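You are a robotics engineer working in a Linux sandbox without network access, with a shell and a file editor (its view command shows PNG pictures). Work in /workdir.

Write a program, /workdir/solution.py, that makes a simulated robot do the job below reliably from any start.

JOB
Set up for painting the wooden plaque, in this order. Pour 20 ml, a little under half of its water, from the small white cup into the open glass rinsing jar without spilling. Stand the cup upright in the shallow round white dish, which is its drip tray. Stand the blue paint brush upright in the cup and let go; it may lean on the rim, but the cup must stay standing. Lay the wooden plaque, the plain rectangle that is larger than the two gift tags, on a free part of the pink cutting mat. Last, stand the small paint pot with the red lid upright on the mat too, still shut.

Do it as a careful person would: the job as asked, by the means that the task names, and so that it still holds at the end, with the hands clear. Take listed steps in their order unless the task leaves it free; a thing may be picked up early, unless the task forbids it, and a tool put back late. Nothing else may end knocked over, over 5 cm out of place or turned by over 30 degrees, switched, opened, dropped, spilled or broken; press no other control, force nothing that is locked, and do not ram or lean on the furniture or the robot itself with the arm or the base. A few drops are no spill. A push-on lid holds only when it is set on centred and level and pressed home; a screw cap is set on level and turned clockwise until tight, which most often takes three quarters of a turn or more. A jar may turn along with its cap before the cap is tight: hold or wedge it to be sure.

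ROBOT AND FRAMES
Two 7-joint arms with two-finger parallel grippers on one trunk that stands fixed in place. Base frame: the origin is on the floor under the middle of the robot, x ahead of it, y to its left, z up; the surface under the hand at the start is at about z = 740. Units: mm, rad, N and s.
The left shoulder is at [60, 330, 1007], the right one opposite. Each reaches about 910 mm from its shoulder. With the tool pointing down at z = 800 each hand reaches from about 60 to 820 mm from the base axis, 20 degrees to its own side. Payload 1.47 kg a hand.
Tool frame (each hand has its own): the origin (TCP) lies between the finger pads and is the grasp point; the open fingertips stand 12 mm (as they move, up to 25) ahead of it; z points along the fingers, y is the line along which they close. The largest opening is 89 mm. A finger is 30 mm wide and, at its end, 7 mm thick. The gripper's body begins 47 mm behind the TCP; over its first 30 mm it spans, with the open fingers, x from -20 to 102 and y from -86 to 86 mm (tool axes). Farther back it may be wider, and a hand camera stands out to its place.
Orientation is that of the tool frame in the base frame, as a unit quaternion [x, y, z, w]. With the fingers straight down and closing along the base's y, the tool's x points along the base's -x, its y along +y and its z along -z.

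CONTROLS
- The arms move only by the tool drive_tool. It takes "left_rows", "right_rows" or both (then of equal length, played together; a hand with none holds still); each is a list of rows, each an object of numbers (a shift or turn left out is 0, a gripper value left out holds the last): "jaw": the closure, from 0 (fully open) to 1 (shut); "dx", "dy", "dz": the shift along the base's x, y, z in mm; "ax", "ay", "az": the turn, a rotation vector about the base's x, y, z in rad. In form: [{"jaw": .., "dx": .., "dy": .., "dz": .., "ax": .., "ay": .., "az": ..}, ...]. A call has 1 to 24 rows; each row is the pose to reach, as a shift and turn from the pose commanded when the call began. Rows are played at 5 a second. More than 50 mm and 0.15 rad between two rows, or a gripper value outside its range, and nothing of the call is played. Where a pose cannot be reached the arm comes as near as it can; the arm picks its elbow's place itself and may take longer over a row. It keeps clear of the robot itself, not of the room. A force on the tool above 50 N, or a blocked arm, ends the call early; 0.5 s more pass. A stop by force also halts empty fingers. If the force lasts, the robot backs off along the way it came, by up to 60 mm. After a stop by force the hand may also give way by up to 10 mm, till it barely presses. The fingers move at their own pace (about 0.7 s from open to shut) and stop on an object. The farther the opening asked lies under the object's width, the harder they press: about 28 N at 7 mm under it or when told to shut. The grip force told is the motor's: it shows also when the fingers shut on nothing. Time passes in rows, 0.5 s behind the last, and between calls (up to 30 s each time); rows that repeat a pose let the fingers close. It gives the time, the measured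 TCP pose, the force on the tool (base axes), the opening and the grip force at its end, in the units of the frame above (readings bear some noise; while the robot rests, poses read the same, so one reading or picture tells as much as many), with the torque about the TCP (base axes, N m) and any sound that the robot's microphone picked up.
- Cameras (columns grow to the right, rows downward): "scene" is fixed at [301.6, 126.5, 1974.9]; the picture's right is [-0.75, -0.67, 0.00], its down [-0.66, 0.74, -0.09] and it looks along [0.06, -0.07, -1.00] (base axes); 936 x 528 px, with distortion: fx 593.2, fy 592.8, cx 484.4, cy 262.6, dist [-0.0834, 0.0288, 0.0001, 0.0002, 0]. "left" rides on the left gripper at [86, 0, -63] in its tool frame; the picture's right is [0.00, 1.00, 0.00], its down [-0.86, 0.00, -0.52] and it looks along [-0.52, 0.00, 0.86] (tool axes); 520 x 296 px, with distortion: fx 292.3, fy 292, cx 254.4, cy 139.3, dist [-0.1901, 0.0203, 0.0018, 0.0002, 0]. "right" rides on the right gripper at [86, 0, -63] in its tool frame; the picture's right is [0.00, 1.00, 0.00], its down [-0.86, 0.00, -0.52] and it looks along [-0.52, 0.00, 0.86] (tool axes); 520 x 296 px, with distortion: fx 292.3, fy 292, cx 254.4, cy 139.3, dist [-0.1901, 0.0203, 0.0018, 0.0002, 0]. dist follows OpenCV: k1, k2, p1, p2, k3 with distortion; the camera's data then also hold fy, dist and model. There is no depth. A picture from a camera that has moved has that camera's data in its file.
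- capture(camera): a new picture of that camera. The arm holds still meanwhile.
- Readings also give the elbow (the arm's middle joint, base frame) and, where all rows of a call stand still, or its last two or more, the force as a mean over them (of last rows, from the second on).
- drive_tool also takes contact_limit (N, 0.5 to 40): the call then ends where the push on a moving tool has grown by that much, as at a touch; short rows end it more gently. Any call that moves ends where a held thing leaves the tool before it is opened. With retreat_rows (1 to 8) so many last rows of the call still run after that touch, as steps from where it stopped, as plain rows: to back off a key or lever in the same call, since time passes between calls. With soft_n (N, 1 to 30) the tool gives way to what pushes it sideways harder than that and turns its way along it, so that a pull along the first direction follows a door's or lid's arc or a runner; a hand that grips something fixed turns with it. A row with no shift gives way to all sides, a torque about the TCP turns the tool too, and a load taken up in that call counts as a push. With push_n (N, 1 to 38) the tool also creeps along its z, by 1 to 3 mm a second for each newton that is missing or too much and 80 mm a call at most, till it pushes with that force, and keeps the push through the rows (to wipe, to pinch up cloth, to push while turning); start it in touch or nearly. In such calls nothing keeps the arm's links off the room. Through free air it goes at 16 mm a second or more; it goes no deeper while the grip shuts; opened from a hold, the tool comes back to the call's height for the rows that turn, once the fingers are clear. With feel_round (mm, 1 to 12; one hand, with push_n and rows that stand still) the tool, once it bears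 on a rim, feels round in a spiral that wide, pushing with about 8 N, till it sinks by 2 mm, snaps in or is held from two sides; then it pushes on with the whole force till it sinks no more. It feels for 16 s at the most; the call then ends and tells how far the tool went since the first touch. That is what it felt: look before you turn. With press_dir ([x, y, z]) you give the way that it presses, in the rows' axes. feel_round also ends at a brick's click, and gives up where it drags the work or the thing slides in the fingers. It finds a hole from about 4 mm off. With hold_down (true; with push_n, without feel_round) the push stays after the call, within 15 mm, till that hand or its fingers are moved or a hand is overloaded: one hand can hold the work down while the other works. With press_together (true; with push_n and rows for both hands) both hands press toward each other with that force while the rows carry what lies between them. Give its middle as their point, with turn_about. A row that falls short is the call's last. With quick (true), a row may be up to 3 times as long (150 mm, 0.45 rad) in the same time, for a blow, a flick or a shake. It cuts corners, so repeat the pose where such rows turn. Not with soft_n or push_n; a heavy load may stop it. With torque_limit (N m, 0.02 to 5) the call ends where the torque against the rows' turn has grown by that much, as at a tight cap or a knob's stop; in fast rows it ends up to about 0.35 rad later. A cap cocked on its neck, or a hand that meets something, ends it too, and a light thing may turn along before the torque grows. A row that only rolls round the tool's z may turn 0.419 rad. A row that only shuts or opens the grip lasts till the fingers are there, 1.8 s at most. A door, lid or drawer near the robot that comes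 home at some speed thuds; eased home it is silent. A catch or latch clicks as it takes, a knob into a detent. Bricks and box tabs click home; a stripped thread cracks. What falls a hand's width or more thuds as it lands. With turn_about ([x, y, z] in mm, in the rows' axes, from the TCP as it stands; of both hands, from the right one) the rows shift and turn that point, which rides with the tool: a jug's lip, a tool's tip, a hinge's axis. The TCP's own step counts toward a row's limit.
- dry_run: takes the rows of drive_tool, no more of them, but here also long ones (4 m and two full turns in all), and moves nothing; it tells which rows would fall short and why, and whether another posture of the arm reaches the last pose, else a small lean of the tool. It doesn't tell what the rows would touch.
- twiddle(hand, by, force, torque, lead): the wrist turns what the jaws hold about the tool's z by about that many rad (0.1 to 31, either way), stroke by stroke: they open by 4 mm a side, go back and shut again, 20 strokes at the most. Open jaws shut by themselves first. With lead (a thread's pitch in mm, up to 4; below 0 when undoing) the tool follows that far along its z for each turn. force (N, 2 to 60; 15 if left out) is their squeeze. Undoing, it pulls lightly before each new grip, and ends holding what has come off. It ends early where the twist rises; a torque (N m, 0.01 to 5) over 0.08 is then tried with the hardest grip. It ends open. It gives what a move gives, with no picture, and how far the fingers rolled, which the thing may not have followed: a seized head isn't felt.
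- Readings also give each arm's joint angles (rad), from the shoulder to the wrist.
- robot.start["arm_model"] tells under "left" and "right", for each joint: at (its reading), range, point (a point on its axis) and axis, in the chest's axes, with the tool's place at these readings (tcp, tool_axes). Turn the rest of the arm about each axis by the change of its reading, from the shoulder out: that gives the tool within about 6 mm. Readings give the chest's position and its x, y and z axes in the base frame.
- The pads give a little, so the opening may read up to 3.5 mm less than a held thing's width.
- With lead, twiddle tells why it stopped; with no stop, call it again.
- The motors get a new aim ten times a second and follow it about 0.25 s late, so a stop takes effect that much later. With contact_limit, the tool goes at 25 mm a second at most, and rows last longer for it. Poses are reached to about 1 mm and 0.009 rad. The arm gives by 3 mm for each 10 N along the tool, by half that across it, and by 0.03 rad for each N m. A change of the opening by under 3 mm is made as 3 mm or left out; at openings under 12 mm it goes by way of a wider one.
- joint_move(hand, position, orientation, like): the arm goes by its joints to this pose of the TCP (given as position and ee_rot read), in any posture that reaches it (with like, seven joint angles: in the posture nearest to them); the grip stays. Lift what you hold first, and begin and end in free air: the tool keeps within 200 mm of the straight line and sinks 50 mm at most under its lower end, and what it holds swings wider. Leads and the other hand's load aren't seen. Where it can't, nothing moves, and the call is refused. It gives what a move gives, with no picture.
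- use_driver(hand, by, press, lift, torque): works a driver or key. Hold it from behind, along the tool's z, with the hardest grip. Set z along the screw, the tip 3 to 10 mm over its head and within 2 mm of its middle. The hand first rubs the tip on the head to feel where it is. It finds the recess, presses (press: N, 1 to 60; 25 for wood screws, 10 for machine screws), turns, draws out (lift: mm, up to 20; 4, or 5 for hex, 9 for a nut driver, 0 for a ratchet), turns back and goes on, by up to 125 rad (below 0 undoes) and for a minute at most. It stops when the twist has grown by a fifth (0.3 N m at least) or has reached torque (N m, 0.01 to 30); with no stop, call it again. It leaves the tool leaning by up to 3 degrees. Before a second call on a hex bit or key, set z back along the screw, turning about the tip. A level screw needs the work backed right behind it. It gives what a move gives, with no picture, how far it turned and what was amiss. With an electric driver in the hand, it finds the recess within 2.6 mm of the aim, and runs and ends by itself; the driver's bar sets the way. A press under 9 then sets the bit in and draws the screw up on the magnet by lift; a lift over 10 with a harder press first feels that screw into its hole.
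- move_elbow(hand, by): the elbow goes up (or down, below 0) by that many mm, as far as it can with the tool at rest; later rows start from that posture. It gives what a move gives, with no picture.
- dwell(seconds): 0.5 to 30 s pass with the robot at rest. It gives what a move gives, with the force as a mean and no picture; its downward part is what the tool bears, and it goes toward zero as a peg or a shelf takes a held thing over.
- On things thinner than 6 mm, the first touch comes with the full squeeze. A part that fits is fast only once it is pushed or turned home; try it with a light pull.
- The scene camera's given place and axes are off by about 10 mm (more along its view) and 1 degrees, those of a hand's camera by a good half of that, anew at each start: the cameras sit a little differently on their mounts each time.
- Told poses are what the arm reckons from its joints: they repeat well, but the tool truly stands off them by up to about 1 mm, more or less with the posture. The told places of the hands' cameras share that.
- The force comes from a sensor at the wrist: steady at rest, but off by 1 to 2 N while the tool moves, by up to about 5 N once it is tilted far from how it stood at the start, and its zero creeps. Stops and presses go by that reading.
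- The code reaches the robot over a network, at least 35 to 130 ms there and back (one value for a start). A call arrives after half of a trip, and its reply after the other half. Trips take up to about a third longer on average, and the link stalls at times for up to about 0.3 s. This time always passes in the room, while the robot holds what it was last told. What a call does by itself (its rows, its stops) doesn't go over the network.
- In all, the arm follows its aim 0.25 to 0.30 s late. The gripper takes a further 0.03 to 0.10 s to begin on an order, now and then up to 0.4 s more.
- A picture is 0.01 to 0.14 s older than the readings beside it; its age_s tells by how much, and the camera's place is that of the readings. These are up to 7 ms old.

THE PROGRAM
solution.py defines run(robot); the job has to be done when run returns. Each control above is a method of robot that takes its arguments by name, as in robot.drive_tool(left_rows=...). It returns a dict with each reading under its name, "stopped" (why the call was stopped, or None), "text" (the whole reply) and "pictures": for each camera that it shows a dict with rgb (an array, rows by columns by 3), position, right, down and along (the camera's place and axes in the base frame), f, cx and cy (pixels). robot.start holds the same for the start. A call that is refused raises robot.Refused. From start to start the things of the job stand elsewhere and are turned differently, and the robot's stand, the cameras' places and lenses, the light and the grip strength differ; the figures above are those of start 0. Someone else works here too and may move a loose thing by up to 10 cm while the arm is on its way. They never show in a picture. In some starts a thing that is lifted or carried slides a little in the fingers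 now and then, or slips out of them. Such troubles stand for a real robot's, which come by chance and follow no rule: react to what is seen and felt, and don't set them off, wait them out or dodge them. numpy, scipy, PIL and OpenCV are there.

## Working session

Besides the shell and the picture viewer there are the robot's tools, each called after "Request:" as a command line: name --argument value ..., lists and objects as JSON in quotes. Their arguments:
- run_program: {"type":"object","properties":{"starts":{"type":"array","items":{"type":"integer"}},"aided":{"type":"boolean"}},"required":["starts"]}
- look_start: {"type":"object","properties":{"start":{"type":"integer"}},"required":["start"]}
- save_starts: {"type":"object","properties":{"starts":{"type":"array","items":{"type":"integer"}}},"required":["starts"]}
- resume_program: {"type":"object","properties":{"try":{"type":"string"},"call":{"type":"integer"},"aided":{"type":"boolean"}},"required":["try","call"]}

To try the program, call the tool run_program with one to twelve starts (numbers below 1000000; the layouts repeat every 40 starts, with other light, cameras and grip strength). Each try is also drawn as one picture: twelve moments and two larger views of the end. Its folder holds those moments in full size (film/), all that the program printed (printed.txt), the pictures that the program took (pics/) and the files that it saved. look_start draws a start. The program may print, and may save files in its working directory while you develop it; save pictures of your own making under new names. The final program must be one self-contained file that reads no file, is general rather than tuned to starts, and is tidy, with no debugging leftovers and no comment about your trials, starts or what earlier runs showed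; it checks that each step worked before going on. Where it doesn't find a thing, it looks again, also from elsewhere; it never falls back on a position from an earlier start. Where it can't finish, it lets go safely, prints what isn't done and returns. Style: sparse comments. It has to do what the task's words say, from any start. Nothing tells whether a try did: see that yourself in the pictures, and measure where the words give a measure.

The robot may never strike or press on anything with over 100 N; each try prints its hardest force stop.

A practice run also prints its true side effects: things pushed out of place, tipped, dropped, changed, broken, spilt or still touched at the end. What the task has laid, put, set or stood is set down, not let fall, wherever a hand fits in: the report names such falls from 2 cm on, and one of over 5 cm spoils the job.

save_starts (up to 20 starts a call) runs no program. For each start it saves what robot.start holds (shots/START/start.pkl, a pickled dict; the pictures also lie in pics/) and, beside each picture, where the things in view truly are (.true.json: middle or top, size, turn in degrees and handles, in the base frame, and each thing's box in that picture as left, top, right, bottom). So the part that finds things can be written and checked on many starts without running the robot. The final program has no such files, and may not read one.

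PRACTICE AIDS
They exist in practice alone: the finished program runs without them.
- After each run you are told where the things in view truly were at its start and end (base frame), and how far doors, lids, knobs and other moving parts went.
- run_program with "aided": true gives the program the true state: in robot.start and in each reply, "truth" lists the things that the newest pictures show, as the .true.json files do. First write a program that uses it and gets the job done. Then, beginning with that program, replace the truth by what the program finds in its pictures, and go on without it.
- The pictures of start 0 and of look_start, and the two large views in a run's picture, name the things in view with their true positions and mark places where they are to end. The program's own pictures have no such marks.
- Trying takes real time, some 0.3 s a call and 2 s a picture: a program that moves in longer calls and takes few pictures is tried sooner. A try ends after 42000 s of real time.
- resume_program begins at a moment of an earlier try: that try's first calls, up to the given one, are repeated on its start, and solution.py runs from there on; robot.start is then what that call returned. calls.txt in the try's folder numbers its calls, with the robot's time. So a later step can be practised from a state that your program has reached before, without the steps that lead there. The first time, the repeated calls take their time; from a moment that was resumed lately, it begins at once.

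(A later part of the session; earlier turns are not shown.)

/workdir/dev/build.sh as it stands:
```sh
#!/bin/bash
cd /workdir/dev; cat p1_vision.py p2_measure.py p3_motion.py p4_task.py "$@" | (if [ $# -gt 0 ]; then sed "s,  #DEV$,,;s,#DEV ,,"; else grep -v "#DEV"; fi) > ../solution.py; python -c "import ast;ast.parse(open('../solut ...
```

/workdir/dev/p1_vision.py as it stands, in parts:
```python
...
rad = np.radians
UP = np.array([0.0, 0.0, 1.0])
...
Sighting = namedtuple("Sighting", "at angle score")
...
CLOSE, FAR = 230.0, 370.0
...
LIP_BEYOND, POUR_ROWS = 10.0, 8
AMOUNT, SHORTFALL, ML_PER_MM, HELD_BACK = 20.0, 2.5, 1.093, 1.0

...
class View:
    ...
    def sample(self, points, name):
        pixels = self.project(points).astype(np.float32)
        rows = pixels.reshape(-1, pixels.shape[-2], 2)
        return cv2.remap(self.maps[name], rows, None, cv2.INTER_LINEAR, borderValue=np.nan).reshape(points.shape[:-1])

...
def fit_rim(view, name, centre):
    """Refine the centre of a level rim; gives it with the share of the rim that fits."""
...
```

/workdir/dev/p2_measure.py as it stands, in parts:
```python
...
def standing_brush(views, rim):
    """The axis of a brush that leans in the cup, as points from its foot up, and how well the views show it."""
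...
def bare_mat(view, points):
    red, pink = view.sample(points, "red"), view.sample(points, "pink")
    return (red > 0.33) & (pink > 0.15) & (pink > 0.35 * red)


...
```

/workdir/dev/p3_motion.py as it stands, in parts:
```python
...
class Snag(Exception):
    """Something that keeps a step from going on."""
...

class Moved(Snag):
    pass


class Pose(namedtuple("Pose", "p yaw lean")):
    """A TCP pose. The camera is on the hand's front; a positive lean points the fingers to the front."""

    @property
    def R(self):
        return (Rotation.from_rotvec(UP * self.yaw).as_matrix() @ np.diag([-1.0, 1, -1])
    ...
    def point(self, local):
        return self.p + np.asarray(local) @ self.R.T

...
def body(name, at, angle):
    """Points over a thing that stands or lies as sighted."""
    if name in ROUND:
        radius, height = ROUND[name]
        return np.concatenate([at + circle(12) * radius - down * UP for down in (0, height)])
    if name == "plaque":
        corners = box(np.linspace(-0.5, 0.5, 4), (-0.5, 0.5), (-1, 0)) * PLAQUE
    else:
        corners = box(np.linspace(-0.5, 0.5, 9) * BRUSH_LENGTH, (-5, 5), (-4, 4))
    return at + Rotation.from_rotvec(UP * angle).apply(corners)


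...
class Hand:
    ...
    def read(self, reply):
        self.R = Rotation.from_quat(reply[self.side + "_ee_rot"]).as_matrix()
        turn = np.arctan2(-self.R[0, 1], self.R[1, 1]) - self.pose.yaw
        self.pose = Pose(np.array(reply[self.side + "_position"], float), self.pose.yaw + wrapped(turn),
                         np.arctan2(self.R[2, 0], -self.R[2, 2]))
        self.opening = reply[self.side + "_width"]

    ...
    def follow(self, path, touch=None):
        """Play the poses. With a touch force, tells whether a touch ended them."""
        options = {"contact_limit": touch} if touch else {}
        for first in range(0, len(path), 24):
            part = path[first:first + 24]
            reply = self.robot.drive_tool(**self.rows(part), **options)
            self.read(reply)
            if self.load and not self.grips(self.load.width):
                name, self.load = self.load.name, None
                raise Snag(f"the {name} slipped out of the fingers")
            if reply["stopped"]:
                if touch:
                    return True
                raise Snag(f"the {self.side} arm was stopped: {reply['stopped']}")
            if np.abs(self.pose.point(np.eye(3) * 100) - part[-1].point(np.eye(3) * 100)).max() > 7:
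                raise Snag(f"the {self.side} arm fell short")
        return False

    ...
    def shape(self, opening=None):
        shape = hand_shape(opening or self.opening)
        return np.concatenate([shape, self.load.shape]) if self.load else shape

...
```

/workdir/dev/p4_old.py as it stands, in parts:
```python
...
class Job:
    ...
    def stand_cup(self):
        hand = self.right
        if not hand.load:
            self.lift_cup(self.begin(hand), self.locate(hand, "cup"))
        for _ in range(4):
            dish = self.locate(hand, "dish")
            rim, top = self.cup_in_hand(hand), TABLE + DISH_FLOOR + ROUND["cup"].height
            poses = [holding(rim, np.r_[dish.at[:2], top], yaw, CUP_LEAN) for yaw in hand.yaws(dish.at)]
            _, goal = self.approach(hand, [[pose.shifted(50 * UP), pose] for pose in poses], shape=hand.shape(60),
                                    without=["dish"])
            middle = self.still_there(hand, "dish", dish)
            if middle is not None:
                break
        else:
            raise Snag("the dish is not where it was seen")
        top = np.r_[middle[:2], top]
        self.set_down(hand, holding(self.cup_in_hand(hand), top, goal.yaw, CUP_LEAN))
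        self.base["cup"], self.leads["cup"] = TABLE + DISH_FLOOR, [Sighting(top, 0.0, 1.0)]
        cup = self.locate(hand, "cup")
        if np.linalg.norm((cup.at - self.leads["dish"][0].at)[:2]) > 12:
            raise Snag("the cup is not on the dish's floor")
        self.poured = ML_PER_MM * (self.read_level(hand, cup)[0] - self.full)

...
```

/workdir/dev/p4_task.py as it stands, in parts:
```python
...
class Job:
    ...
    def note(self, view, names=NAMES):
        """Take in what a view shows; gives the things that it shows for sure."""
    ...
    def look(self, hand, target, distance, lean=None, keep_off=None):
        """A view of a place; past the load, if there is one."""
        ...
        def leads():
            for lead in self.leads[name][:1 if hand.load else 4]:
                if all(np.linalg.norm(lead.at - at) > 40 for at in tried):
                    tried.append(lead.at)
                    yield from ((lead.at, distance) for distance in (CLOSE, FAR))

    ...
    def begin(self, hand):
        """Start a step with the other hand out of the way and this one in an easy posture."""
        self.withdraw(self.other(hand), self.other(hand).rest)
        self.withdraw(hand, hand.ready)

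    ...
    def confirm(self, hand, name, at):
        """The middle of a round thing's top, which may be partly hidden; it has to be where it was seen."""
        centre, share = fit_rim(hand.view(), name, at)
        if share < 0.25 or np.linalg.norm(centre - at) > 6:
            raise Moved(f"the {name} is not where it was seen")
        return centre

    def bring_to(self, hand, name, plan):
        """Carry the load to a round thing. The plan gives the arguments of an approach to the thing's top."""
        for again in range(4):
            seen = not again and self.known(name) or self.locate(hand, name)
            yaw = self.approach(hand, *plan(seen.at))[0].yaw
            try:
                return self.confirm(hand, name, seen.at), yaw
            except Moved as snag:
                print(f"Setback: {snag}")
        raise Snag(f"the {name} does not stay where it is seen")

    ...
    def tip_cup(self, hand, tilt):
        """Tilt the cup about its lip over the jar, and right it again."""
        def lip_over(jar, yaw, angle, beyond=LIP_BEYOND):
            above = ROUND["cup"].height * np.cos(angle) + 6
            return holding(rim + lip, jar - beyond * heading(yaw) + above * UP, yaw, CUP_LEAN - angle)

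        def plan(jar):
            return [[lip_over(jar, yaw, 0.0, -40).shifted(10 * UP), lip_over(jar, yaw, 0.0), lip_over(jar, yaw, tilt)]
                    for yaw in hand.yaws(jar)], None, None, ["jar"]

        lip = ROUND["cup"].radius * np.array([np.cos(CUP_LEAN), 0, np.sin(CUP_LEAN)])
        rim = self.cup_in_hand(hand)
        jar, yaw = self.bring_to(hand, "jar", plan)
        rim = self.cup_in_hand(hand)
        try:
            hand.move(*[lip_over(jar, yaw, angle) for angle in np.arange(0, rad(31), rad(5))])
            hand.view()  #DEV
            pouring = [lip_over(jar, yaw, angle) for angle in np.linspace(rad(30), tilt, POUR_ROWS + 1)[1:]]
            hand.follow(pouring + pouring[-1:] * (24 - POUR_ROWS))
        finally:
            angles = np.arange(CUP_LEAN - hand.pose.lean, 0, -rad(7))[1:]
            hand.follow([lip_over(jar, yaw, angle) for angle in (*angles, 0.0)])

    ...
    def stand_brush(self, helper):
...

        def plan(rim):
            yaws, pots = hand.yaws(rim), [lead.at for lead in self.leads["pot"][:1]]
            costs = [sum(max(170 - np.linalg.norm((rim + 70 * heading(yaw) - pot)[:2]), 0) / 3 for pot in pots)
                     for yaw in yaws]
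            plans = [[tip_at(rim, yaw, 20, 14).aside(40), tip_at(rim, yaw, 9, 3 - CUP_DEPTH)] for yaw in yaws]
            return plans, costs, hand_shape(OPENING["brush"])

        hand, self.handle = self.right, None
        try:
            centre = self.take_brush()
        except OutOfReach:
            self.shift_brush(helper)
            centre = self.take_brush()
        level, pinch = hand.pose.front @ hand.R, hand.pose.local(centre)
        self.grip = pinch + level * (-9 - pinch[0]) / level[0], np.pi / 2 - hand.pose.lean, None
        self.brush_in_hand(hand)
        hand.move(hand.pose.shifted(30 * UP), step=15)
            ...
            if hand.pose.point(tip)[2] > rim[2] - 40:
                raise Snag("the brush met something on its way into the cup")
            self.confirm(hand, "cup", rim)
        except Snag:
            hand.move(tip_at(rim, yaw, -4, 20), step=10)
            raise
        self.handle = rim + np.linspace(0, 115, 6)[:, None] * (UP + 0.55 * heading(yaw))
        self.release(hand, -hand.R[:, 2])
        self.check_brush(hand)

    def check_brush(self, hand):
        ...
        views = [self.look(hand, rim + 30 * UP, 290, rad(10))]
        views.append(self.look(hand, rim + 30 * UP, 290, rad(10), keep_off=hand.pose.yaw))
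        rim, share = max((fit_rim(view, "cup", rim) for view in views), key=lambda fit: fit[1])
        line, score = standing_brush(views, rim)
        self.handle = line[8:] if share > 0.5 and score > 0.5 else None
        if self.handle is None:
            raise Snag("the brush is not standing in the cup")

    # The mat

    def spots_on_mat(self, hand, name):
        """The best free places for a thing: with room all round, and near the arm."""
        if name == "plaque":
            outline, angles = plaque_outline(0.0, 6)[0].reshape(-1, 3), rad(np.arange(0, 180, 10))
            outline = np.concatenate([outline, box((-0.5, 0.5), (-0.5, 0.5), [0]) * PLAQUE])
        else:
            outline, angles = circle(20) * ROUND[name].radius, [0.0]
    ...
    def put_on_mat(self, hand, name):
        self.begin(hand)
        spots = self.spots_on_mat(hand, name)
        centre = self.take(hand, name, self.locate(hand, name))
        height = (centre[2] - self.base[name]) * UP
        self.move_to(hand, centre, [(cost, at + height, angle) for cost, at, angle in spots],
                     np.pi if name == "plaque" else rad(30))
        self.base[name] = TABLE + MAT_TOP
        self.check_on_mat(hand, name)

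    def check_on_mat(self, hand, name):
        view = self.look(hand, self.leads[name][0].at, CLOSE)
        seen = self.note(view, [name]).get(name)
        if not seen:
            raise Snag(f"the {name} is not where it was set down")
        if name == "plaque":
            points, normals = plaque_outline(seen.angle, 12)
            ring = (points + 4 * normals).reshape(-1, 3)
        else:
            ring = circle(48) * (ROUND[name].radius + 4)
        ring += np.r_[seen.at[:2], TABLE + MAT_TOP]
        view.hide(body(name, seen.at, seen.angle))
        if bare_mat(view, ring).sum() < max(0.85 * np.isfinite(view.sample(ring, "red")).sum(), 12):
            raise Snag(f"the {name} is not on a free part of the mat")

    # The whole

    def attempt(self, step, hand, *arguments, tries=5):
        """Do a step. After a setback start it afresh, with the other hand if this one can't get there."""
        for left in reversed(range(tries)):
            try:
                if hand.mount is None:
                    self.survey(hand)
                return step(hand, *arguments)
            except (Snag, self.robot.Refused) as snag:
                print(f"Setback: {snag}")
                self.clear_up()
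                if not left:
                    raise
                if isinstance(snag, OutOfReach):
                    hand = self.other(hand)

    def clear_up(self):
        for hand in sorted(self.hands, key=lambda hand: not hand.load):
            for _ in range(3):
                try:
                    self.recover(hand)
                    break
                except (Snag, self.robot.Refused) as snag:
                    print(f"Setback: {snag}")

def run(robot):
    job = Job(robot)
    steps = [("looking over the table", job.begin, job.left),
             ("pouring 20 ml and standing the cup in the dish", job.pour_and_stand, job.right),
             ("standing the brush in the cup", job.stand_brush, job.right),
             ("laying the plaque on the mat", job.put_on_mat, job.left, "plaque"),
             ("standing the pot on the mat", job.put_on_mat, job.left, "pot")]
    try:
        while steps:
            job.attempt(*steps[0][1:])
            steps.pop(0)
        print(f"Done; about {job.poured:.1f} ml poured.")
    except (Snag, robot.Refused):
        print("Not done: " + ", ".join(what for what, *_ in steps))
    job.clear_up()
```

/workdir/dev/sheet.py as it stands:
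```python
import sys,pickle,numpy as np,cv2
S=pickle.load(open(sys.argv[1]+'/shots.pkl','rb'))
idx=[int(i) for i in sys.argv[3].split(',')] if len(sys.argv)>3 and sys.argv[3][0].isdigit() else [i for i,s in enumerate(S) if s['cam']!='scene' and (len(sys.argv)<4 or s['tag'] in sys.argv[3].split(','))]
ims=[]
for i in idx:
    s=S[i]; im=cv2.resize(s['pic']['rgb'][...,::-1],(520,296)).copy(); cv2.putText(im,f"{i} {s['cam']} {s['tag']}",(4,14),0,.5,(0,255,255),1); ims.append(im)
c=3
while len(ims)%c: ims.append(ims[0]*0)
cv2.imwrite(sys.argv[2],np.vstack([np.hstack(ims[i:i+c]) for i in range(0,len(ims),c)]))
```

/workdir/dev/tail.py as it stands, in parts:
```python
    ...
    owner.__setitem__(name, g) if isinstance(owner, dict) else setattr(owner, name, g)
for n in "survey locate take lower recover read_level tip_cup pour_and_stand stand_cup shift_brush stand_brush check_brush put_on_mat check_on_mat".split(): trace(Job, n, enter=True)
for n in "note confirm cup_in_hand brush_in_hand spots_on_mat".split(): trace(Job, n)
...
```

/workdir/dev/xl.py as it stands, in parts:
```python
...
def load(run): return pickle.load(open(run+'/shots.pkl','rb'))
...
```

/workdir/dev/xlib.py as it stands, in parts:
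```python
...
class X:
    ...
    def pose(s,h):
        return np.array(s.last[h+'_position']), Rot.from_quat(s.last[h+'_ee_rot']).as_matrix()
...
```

```bash
cd /workdir/runs && cut -c1-200 018_start0/log.txt | grep -v "note(\|approach =" | sed -n '/> pour_and/,/stand_brush/p' | cut -c1-150; for s in 1 2; do grep "water_depth\|tilt_to\|fit_held" 018_start$s/log.txt; done; cd ../dev; python sheet.py ../runs/018_start0 /tmp/c.png 13,16,19,20,21,22,24,26,28
```

```text
  60.2 > pour_and_stand( R)
  74.3  joint R 0  [ 399.1 -269.8 1047.5] w 88.8 j [ 0.2 -0.5 -0.   2.2 -0.   1.4 -1.6] 10s
  74.3  > locate( R cup)
  76.4    drive R 7  [ 319.6 -398.8  936.6] w 88.8 j [ 0.1 -0.6 -0.5  2.6  0.   1.3 -2.2] 
  76.4   pic 12 right
  76.4  < locate = S([ 316.  -383.9  800. ] a0 s1.00)
  76.4  > read_level( R S([ 316.  -383.9  800. ] a0 s1.00))
  78.7    drive R 3  [ 321.3 -399.5  851.7] w 88.8 j [ 0.  -0.5 -0.3  2.9 -0.2  0.8 -1.9] 
  78.7   pic 13 right
  78.7   water_depth = 16.27
  80.1    drive R 3  [ 322.9 -408.4  848.7] w 88.8 j [ 0.1 -0.5 -0.5  2.8 -0.1  0.9 -2.1] 
  80.1   pic 14 right
  80.1   water_depth = 15.99
  80.1  < read_level = [16.13 S([ 316.3 -384.   800. ] a0 s1.00)]
  80.1  > take( R cup S([ 316.3 -384.   800. ] a0 s1.00))
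  82.1    drive R 6  [ 317.  -387.9  858.6] w 88.8 j [ 0.2 -0.1 -0.8  2.5  0.4  1.3 -2.6] 
  82.1   pic 15 right
  83.3   drive R 1  [ 317.3 -388.1  858.6] w 74.8 j [ 0.2 -0.1 -0.8  2.5  0.4  1.3 -2.6] 
  84.1   drive R 1  [ 317.2 -388.2  858.5] w 74.8 j [ 0.2 -0.1 -0.8  2.5  0.4  1.3 -2.6] 
  87.9   drive R 6 4 [ 317.8 -387.5  778.7] w 74.8 j [ 0.2  0.2 -0.8  2.6  0.6  1.1 -2.9] 
  87.9    pic 16 right
  87.9   confirm( R cup [ 316.5 -384.3  800. ]) = [ 316.7 -384.2  800. ]
  89.3   drive R 1  [ 317.6 -387.4  778.9] w 40.0 j [ 0.2  0.2 -0.8  2.6  0.6  1.1 -2.9] 6s
  89.3  < take = [ 316.7 -384.2  800. ]
  89.3   pic 17 right
  89.3   fit_held_rim = [[ 317.3 -383.9  801. ] 0.69 0.58]
  89.3  cup_in_hand( R) = [ 16.8   0.6 -14.7]
  90.8  drive R 4  [ 317.3 -387.7  808.8] w 40.0 j [ 0.2  0.  -0.8  2.6  0.5  1.2 -2.8] 
  90.8  tilt_to_leave = 1.10
  90.8  > tip_cup( R 1.10)
  90.8    pic 18 right cup of clean water@[ 316. -384.  800.] tilt1 yaw141.0 rel[-2.6 -0.3  9.3]
  90.8    fit_held_rim = [[ 316.6 -384.1  831. ] 0.68 0.62]
  90.8   cup_in_hand( R) = [ 17.    0.2 -14.7]
  96.4    drive R 20  [366.8 -85.7 878.6] w 40.0 j [ 0.7 -0.1 -0.3  2.6  0.9  0.9 -2.1] 27s
  96.4    pic 19 right cup of clean water@[366. -82. 870.] tilt0 yaw141.0 rel[-2.6  0.2  9. ]
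  96.4   confirm( R jar [349.9 -24.1 825. ]) = [350.3 -24.7 825. ]
  96.4    pic 20 right
  96.4    fit_held_rim = [[366.7 -82.3 900.8] 0.67 0.62]
  96.4   cup_in_hand( R) = [ 16.8   0.8 -15. ]
 100.2   drive R 15  [355.2 -45.7 875.3] w 40.0 j [ 0.7 -0.1 -0.   2.5  0.2  0.7 -1.3] 20s
 100.2   pic 21 right cup of clean water@[356. -47. 866.] tilt30 yaw145.0 rel[-3.1  0.4  8.9]
 105.7   drive R 24  [354.6 -44.8 869.2] w 40.0 j [ 0.8  0.1  0.1  2.2 -0.4  1.1 -0.7] 46s
 108.4   drive R 10  [352.9 -37.9 868.6] w 40.0 j [ 0.7 -0.1 -0.2  2.5  1.   0.8 -2.1] 22s
 108.4  > stand_cup( R)
 108.4    pic 22 right cup of clean water@[352. -34. 860.] tilt0 yaw141.0 rel[-2.5  0.1  9.2]
 108.4    fit_held_rim = [[352.5 -34.3 890.6] 0.67 0.60]
 108.4   cup_in_hand( R) = [ 16.9   0.6 -14.5]
 112.4    drive R 16  [ 520.3 -203.3  835.8] w 40.0 j [ 0.4  0.4 -0.5  2.   0.9  1.2 -2.4] 5s
 112.4    pic 23 right cup of clean water@[ 519. -200.  827.] tilt0 yaw141.0 rel[-3.  -0.4  9. ]
 112.4   confirm( R dish [ 519.8 -199.8  764. ]) = [ 520.7 -200.5  764. ]
 112.4    pic 24 right
 112.4    fit_held_rim = [[ 519.9 -199.5  857.8] 0.65 0.60]
 112.4   cup_in_hand( R) = [ 17.    0.6 -14.5]
 112.4   > lower( R <[ 521 -204  786] y-75 l40> 9)
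 113.5    drive R 1  [ 520.8 -204.   835.9] w 40.0 j [ 0.4  0.4 -0.5  2.   0.9  1.2 -2.4] 
 115.8    drive R 5 4 [ 521.5 -204.4  794. ] w 40.0 j [ 0.4  0.5 -0.4  2.   1.   1.2 -2.5] 
 117.5    drive R 6 3 [ 521.5 -204.7  786.8] w 40.0 j [ 0.4  0.5 -0.4  2.   1.   1.1 -2.5] F [-0.7, 1.2, 0.6] stopped in row 6 (right hand): the force
 117.5    pic 25 right cup of clean water@[ 521. -201.  778.] tilt0 yaw141.0 rel[-2.8  0.5  9.1]
 117.5   confirm( R dish [ 520.7 -200.5  764. ]) = [ 520.6 -201.   764. ]
 118.5   drive R 1  [ 521.5 -204.7  786.8] w 60.0 j [ 0.4  0.5 -0.4  2.   1.   1.1 -2.5] 
 120.0   drive R 4  [ 520.7 -204.3  846.4] w 60.0 j [ 0.4  0.4 -0.4  2.   0.9  1.2 -2.4] 
 121.0   drive R 1  [ 520.8 -204.3  846.6] w 88.8 j [ 0.4  0.4 -0.4  2.   0.9  1.2 -2.4] 
 121.0   > locate( R cup)
 122.8     drive R 6  [ 525.2 -215.   945.3] w 88.8 j [ 0.5  0.1 -0.4  2.   0.4  1.1 -2. ] 
 122.8    pic 26 right
 122.8   < locate = S([ 520.3 -200.6  808. ] a0 s1.00)
 122.8  < stand_cup = S([ 520.3 -200.6  808. ] a0 s1.00)
 122.8  > read_level( R S([ 520.3 -200.6  808. ] a0 s1.00))
 125.6    drive R 3  [ 524.8 -217.3  859.8] w 88.8 j [ 0.6  0.2 -0.4  2.2  0.1  0.8 -1.7] 
 125.6   pic 27 right
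 125.6   water_depth = 31.68
 127.0    drive R 3  [ 527.7 -225.   856.6] w 88.8 j [ 0.5  0.2 -0.4  2.1  0.3  0.9 -1.9] 
 127.0   pic 28 right
 127.0   water_depth = 31.36
 127.0  < read_level = [31.52 S([ 520.9 -200.9  808. ] a0 s1.00)]
 127.0 > stand_brush( R)
  76.0   water_depth = 16.15
  77.5   water_depth = 15.93
  86.9   fit_held_rim = [[ 394.5 -382.   800.8] 0.69 0.63]
  88.4  tilt_to_leave = 1.10
  88.4    fit_held_rim = [[ 394.1 -382.1  830.9] 0.67 0.70]
  93.3    fit_held_rim = [[296.1 -78.2 900.4] 0.69 0.68]
 105.3    fit_held_rim = [[272.7 -34.4 890.3] 0.68 0.68]
 110.2    fit_held_rim = [[ 456.4 -272.3  858.5] 0.67 0.68]
 124.8   water_depth = 32.13
 126.3   water_depth = 31.82
  75.6   water_depth = 16.39
  77.1   water_depth = 16.27
  86.3   fit_held_rim = [[ 374.6 -346.3  800.8] 0.71 0.61]
  87.8  tilt_to_leave = 1.11
  87.8    fit_held_rim = [[ 374.4 -346.1  831.3] 0.68 0.63]
  92.5    fit_held_rim = [[277.1 -78.1 901.1] 0.70 0.63]
 104.6    fit_held_rim = [[252.  -34.4 890.5] 0.68 0.63]
 108.4    fit_held_rim = [[ 332.6 -226.1  856.8] 0.67 0.62]
 122.4   water_depth = 32.10
 123.9   water_depth = 32.18
```

View /tmp/c.png

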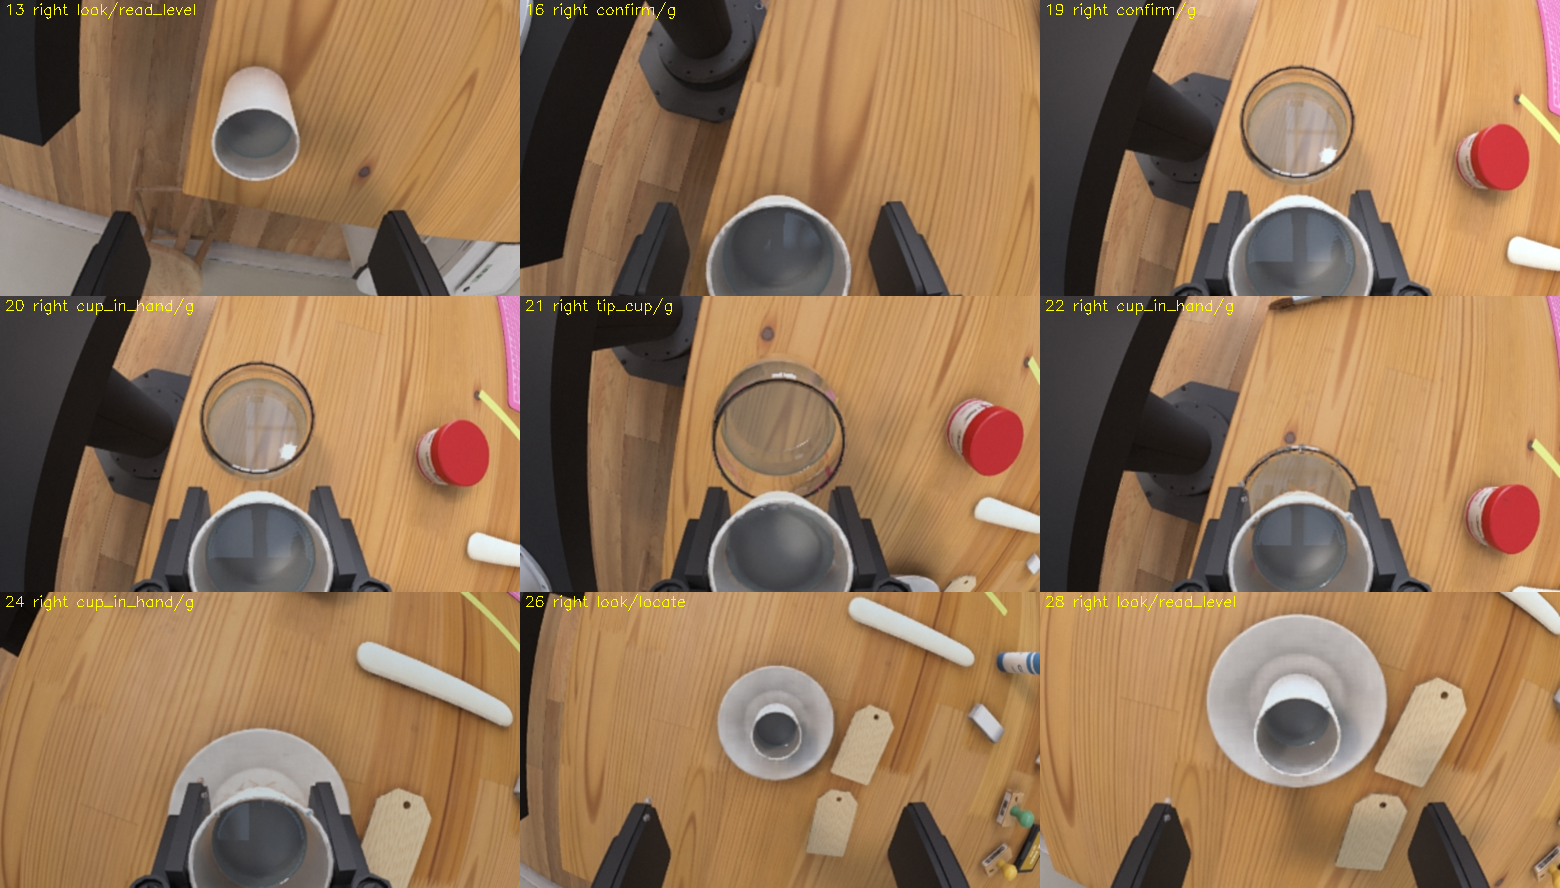

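```bash
cd /workdir/dev && python - <<'E'
s=open('p1_vision.py').read()
s=s.replace("20.0, 2.5, 1.093, 1.0","20.0, 2.5, 1.1, 3.5")
open('p1_vision.py','w').write(s)
s=open('p3_motion.py').read()
s=s.replace('''class Moved(Snag):
    pass
''','''class Moved(Snag):
    pass


class Slipped(Snag):
    def __init__(self, name, place):
        super().__init__(f"the {name} slipped out of the fingers")
        self.name, self.place = name, place
''')
s=s.replace('''                name, self.load = self.load.name, None
                raise Snag(f"the {name} slipped out of the fingers")
''','''                load, self.load = self.load, None
                raise Slipped(load.name, self.pose.point(load.shape.mean(0)))
''')
open('p3_motion.py','w').write(s)
s=open('p4_task.py').read()
s=s.replace('''            hand.view()  #DEV
''','''            self.confirm(hand, "jar", jar)
''')
s=s.replace('''                print(f"Setback: {snag}")
''','''                self.setback(snag)
''').replace('''                    print(f"Setback: {snag}")
''','''                    self.setback(snag)
''')
s=s.replace('''    # The whole
''','''    # The whole

    def setback(self, snag):
        print(f"Setback: {snag}")
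        if isinstance(snag, Slipped):
            last = self.leads[snag.name][0]
            self.leads[snag.name] = [Sighting(np.r_[snag.place[:2], last.at[2]], last.angle, 0.0)]

    def review(self, hand):
        """See that what was done earlier still holds, and redo what doesn't."""
        self.begin(self.right)
        if not self.brush_stands():
            self.stand_brush(hand)
        self.begin(self.left)
        for name in ("plaque", "pot"):
            if not self.on_mat(self.left, name):
                self.put_on_mat(self.left, name)
''')
a=s.index("        self.check_brush(hand)\n"); b=s.index("    # The mat")
s=s[:a]+'''        if not self.brush_stands():
            raise Snag("the brush is not standing in the cup")

    def brush_stands(self):
        """Whether views from two sides show the cup upright with the brush in it."""
        hand, rim = self.right, self.leads["cup"][0].at
        views = [self.look(hand, rim + 30 * UP, 290, rad(10))]
        for _ in range(3):
            views = [views[-1], self.look(hand, rim + 30 * UP, 290, rad(10), keep_off=hand.pose.yaw)]
            fitted, share = max((fit_rim(view, "cup", rim) for view in views), key=lambda fit: fit[1])
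            line, score = standing_brush(views, fitted)
            if share > 0.5 and score > 0.5:
                self.handle = line[8:]
                return True
        self.handle = None
        return False

'''+s[b:]
s=s.replace('''        hand, self.handle = self.right, None
        try:''','''        hand = self.right
        if self.handle is not None and self.brush_stands():
            return
        try:''')
a=s.index("        self.check_on_mat(hand, name)\n"); b=s.index("        if name == \"plaque\":\n            points, normals")
s=s[:a]+'''        if not self.on_mat(hand, name):
            raise Snag(f"the {name} is not on a free part of the mat")

    def on_mat(self, hand, name):
        """Whether a close view shows the thing the right way up with bare mat all round it."""
        view = self.look(hand, self.leads[name][0].at, CLOSE)
        seen = self.note(view, [name]).get(name)
        if not seen:
            return False
'''+s[b:]
s=s.replace('''        if bare_mat(view, ring).sum() < max(0.85 * np.isfinite(view.sample(ring, "red")).sum(), 12):
            raise Snag(f"the {name} is not on a free part of the mat")
''','''        return bare_mat(view, ring).sum() >= max(0.85 * np.isfinite(view.sample(ring, "red")).sum(), 12)
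''')
s=s.replace('''job.left, "pot")]''','''job.left, "pot"),
             ("checking that it all holds", job.review, job.right)]''')
open('p4_task.py','w').write(s)
s=open('tail.py').read()
s=s.replace("check_brush put_on_mat check_on_mat","brush_stands put_on_mat on_mat review")
open('tail.py','w').write(s)
E
./build.sh tail.py
```

```text
(no output)
```

Request:
run_program --starts '[3,4,5,6,8,10]' --aided true

```text
start 3: the program ran to its end; ended at 305 s after 241 calls; force stops 0; side effects: none; picture: runs/019_start3/film.png
truly, at the start (base frame, mm): cup of clean water middle [445.0, -368.0, 770.0], turned 177.0 degrees; rinsing jar middle [321.0, -161.0, 782.0], turned 167.0 degrees; bead dish middle [323.0, -351.0, 752.0], turned -139.0 degrees; paint brush middle [289.0, 7.0, 745.0], turned 93.0 degrees; water cup top [445.0, -368.0, 744.0], turned 177.0 degrees; wooden plaque middle [369.0, 289.0, 743.0], turned -41.0 degrees; pink cutting mat top [700.0, 250.0, 742.0], turned -90.0 degrees; paint pot middle [460.0, -50.0, 760.0], turned -90.0 degrees; paint pot lid middle [460.0, -50.0, 776.0], turned -90.0 degrees; wooden gift tag middle [560.0, -345.0, 741.0], turned -85.0 degrees; wooden gift tag middle [565.0, -250.0, 741.0], turned -96.0 degrees; paper strip middle [600.0, -14.0, 740.0], its own corners [[502.0, 22.0, 740.0], [695.0, -60.0, 740.0], [699.0, -51.0, 740.0], [506.0, 31.0, 740.0]], 100% lying open; paper folding stick middle [585.0, -125.0, 743.0], turned -4.0 degrees; glue stick cap middle [705.0, -115.0, 816.0], turned -90.0 degrees
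truly, at the end (base frame, mm): cup of clean water middle [323.0, -351.0, 778.0], turned 161.0 degrees; rinsing jar middle [321.0, -161.0, 782.0], turned 167.0 degrees; bead dish middle [323.0, -351.0, 752.0], turned -139.0 degrees; paint brush middle [322.0, -377.0, 836.0], turned 90.0 degrees; wooden plaque middle [619.0, 88.0, 745.0], turned 0.0 degrees; pink cutting mat top [700.0, 250.0, 742.0], turned -90.0 degrees
truly, parts that move: punch drawer slides from 0 (shut) to 92 (open) mm: 0 at the start, 0 to 0 on the way, 0 at the end
Setback: the fingers missed the plaque
Done; about 21.2 ml poured.

start 4: the program ran to its end; ended at 281 s after 212 calls; force stops 0; side effects: none; picture: runs/019_start4/film.png
truly, at the start (base frame, mm): cup of clean water middle [275.0, -166.0, 770.0], turned -89.0 degrees; rinsing jar middle [371.0, 79.0, 782.0], turned 19.0 degrees; bead dish middle [398.0, -403.0, 752.0], turned 97.0 degrees; paint brush middle [320.0, -15.0, 745.0], turned 166.0 degrees; water cup top [275.0, -166.0, 744.0], turned -89.0 degrees; wooden plaque middle [416.0, 222.0, 743.0], turned 13.0 degrees; pink cutting mat top [700.0, 300.0, 742.0], turned -90.0 degrees; paint pot middle [460.0, 0.0, 760.0], turned -90.0 degrees; paint pot lid middle [460.0, 0.0, 776.0], turned -90.0 degrees; wooden gift tag middle [565.0, -200.0, 741.0], turned -96.0 degrees; paper folding stick middle [585.0, -75.0, 743.0], turned -4.0 degrees; wooden gift tag middle [560.0, -295.0, 741.0], turned -85.0 degrees
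truly, at the end (base frame, mm): cup of clean water middle [398.0, -405.0, 778.0], turned -89.0 degrees; rinsing jar middle [371.0, 79.0, 782.0], turned 19.0 degrees; bead dish middle [398.0, -403.0, 752.0], turned 97.0 degrees; paint brush middle [410.0, -427.0, 835.0], turned 121.0 degrees; water cup top [398.0, -405.0, 752.0], turned -89.0 degrees; wooden plaque middle [618.0, 139.0, 745.0], turned 0.0 degrees; pink cutting mat top [700.0, 300.0, 742.0], turned -90.0 degrees; paint pot lid middle [585.0, 416.0, 778.0], turned -90.0 degrees
truly, parts that move: embosser upper die slides from 0 (shut) to 4 (open) mm: -0 at the start, -0 to -0 on the way, -0 at the end; punch drawer slides from 0 (shut) to 92 (open) mm: 0 at the start, 0 to 0 on the way, 0 at the end; circle punch ram slides from 0 (shut) to 4 (open) mm: -0 at the start, -0 to -0 on the way, -0 at the end
Done; about 19.3 ml poured.

start 5: the program ran to its end; ended at 319 s after 240 calls; force stops 0; side effects: none; picture: runs/019_start5/film.png
truly, at the start (base frame, mm): cup of clean water middle [430.0, -453.0, 770.0], turned 117.0 degrees; rinsing jar middle [303.0, -178.0, 782.0], turned 19.0 degrees; bead dish middle [420.0, -250.0, 752.0], turned -90.0 degrees; paint brush middle [216.0, -122.0, 745.0], turned -101.0 degrees; water cup top [430.0, -453.0, 744.0], turned 117.0 degrees; wooden plaque middle [333.0, 394.0, 743.0], turned -139.0 degrees; pink cutting mat top [650.0, 250.0, 742.0], turned -90.0 degrees; paint pot middle [410.0, -50.0, 760.0], turned -90.0 degrees; wooden gift tag middle [515.0, -250.0, 741.0], turned -96.0 degrees; paint pot lid middle [410.0, -50.0, 776.0], turned -90.0 degrees; wooden gift tag middle [510.0, -345.0, 741.0], turned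 -85.0 degrees; paper folding stick middle [535.0, -125.0, 743.0], turned -4.0 degrees; glue stick cap middle [655.0, -115.0, 816.0], turned -90.0 degrees; paper strip middle [550.0, -14.0, 740.0], its own corners [[452.0, 22.0, 740.0], [645.0, -60.0, 740.0], [649.0, -51.0, 740.0], [456.0, 31.0, 740.0]], 100% lying open; glue stick middle [655.0, -115.0, 778.0], turned -90.0 degrees; eraser middle [650.0, -190.0, 745.0], turned -22.0 degrees
truly, at the end (base frame, mm): cup of clean water middle [420.0, -251.0, 778.0], turned 117.0 degrees; rinsing jar middle [303.0, -178.0, 782.0], turned 19.0 degrees; bead dish middle [420.0, -250.0, 752.0], turned -90.0 degrees; paint brush middle [421.0, -276.0, 835.0], turned 91.0 degrees; water cup top [420.0, -251.0, 752.0], turned 117.0 degrees; wooden plaque middle [569.0, 92.0, 745.0], turned -180.0 degrees; pink cutting mat top [650.0, 250.0, 742.0], turned -90.0 degrees; paint pot middle [538.0, 364.0, 762.0], turned -90.0 degrees; perforated card middle [545.0, 685.0, 742.0], its own corners [[467.0, 782.0, 740.0], [474.0, 582.0, 740.0], [624.0, 588.0, 740.0], [617.0, 787.0, 740.0]], 100% lying open; paint pot lid middle [538.0, 364.0, 778.0], turned -90.0 degrees; wooden gift tag middle [510.0, -345.0, 741.0], turned -85.0 degrees
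truly, parts that move: punch drawer slides from 0 (shut) to 92 (open) mm: 0 at the start, 0 to 0 on the way, 0 at the end; circle punch ram slides from 0 (shut) to 4 (open) mm: -0 at the start, -0 to -0 on the way, -0 at the end
Setback: the brush slipped out of the fingers
Done; about 21.4 ml poured.

start 6: the program ran to its end; ended at 297 s after 212 calls; force stops 0; side effects: none; picture: runs/019_start6/film.png
truly, at the start (base frame, mm): cup of clean water middle [413.0, -244.0, 770.0], turned 113.0 degrees; rinsing jar middle [324.0, -130.0, 782.0], turned -173.0 degrees; bead dish middle [487.0, -486.0, 752.0], turned -117.0 degrees; paint brush middle [384.0, 29.0, 745.0], turned -103.0 degrees; water cup top [413.0, -244.0, 744.0], turned 113.0 degrees; wooden plaque middle [343.0, 251.0, 743.0], turned -168.0 degrees; pink cutting mat top [750.0, 200.0, 742.0], turned -90.0 degrees; paint pot middle [510.0, -100.0, 760.0], turned -90.0 degrees; paint pot lid middle [510.0, -100.0, 776.0], turned -90.0 degrees; wooden gift tag middle [615.0, -300.0, 741.0], turned -96.0 degrees; wooden gift tag middle [610.0, -395.0, 741.0], turned -85.0 degrees; paper folding stick middle [635.0, -175.0, 743.0], turned -4.0 degrees
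truly, at the end (base frame, mm): cup of clean water middle [487.0, -487.0, 778.0], turned 113.0 degrees; rinsing jar middle [324.0, -130.0, 782.0], turned -173.0 degrees; bead dish middle [487.0, -486.0, 752.0], turned -117.0 degrees; paint brush middle [485.0, -462.0, 836.0], turned -88.0 degrees; water cup top [487.0, -487.0, 752.0], turned 113.0 degrees; wooden plaque middle [666.0, 39.0, 745.0], turned 180.0 degrees; pink cutting mat top [750.0, 200.0, 742.0], turned -90.0 degrees; paint pot middle [634.0, 320.0, 762.0], turned -90.0 degrees
truly, parts that move: punch drawer slides from 0 (shut) to 92 (open) mm: 0 at the start, 0 to 0 on the way, 0 at the end
Done; about 22.2 ml poured.

start 8: the program ran to its end; ended at 339 s after 267 calls; force stops 0; side effects: none; picture: runs/019_start8/film.png
truly, at the start (base frame, mm): cup of clean water middle [274.0, -209.0, 770.0], turned 91.0 degrees; rinsing jar middle [325.0, -105.0, 782.0], turned 17.0 degrees; bead dish middle [379.0, -268.0, 752.0], turned 77.0 degrees; paint brush middle [289.0, 107.0, 745.0], turned 138.0 degrees; water cup top [274.0, -209.0, 744.0], turned 91.0 degrees; wooden plaque middle [308.0, 391.0, 743.0], turned -117.0 degrees; pink cutting mat top [700.0, 350.0, 742.0], turned -90.0 degrees; paint pot middle [460.0, 50.0, 760.0], turned -90.0 degrees; paint pot lid middle [460.0, 50.0, 776.0], turned -90.0 degrees; wooden gift tag middle [565.0, -150.0, 741.0], turned -96.0 degrees; wooden gift tag middle [560.0, -245.0, 741.0], turned -85.0 degrees; paper folding stick middle [585.0, -25.0, 743.0], turned -4.0 degrees; paper strip middle [600.0, 86.0, 740.0], its own corners [[502.0, 122.0, 740.0], [695.0, 40.0, 740.0], [699.0, 49.0, 740.0], [506.0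, 131.0, 740.0]], 100% lying open
truly, at the end (base frame, mm): cup of clean water middle [379.0, -269.0, 778.0], turned 89.0 degrees; rinsing jar middle [325.0, -105.0, 782.0], turned 17.0 degrees; bead dish middle [379.0, -268.0, 752.0], turned 77.0 degrees; paint brush middle [398.0, -286.0, 835.0], turned 137.0 degrees; water cup top [379.0, -269.0, 752.0], turned 89.0 degrees; wooden plaque middle [620.0, 190.0, 745.0], turned 0.0 degrees; pink cutting mat top [700.0, 350.0, 742.0], turned -90.0 degrees; paint pot middle [581.0, 411.0, 762.0], turned -90.0 degrees; paint pot lid middle [581.0, 411.0, 778.0], turned -90.0 degrees
truly, parts that move: punch drawer slides from 0 (shut) to 92 (open) mm: 0 at the start, 0 to 0 on the way, 0 at the end
Setback: the cup shifted in the fingers
Setback: the brush slipped out of the fingers
Done; about 20.4 ml poured.

start 10: the program ran to its end; ended at 279 s after 215 calls; force stops 0; side effects: none; picture: runs/019_start10/film.png
truly, at the start (base frame, mm): cup of clean water middle [222.0, -98.0, 770.0], turned -82.0 degrees; rinsing jar middle [220.0, -311.0, 782.0], turned -147.0 degrees; bead dish middle [392.0, -357.0, 752.0], turned 147.0 degrees; paint brush middle [217.0, 37.0, 745.0], turned -76.0 degrees; water cup top [222.0, -98.0, 744.0], turned -82.0 degrees; wooden plaque middle [267.0, 243.0, 743.0], turned 24.0 degrees; pink cutting mat top [650.0, 300.0, 742.0], turned -90.0 degrees; paint pot middle [410.0, 0.0, 760.0], turned -90.0 degrees; wooden gift tag middle [515.0, -200.0, 741.0], turned -96.0 degrees; wooden gift tag middle [510.0, -295.0, 741.0], turned -85.0 degrees; paint pot lid middle [410.0, 0.0, 776.0], turned -90.0 degrees; paper folding stick middle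 [535.0, -75.0, 743.0], turned -4.0 degrees; glue stick cap middle [655.0, -65.0, 816.0], turned -90.0 degrees; eraser middle [650.0, -140.0, 745.0], turned -22.0 degrees; glue stick middle [655.0, -65.0, 778.0], turned -90.0 degrees; green-backed scouring sponge middle [630.0, -425.0, 756.0]
truly, at the end (base frame, mm): cup of clean water middle [392.0, -358.0, 778.0], turned -172.0 degrees; rinsing jar middle [220.0, -311.0, 782.0], turned -147.0 degrees; bead dish middle [392.0, -357.0, 752.0], turned 147.0 degrees; paint brush middle [384.0, -333.0, 836.0], turned -75.0 degrees; water cup top [392.0, -358.0, 752.0], turned -172.0 degrees; wooden plaque middle [565.0, 140.0, 745.0], turned 0.0 degrees; pink cutting mat top [650.0, 300.0, 742.0], turned -90.0 degrees; paint pot middle [665.0, 144.0, 762.0], turned -60.0 degrees; perforated card middle [545.0, 735.0, 742.0], its own corners [[467.0, 832.0, 740.0], [474.0, 632.0, 740.0], [624.0, 638.0, 740.0], [617.0, 837.0, 740.0]], 100% lying open
truly, parts that move: corner rounder button slides from 0 (shut) to 8 (open) mm: -0 at the start, -0 to -0 on the way, -0 at the end
Done; about 20.1 ml poured.
```

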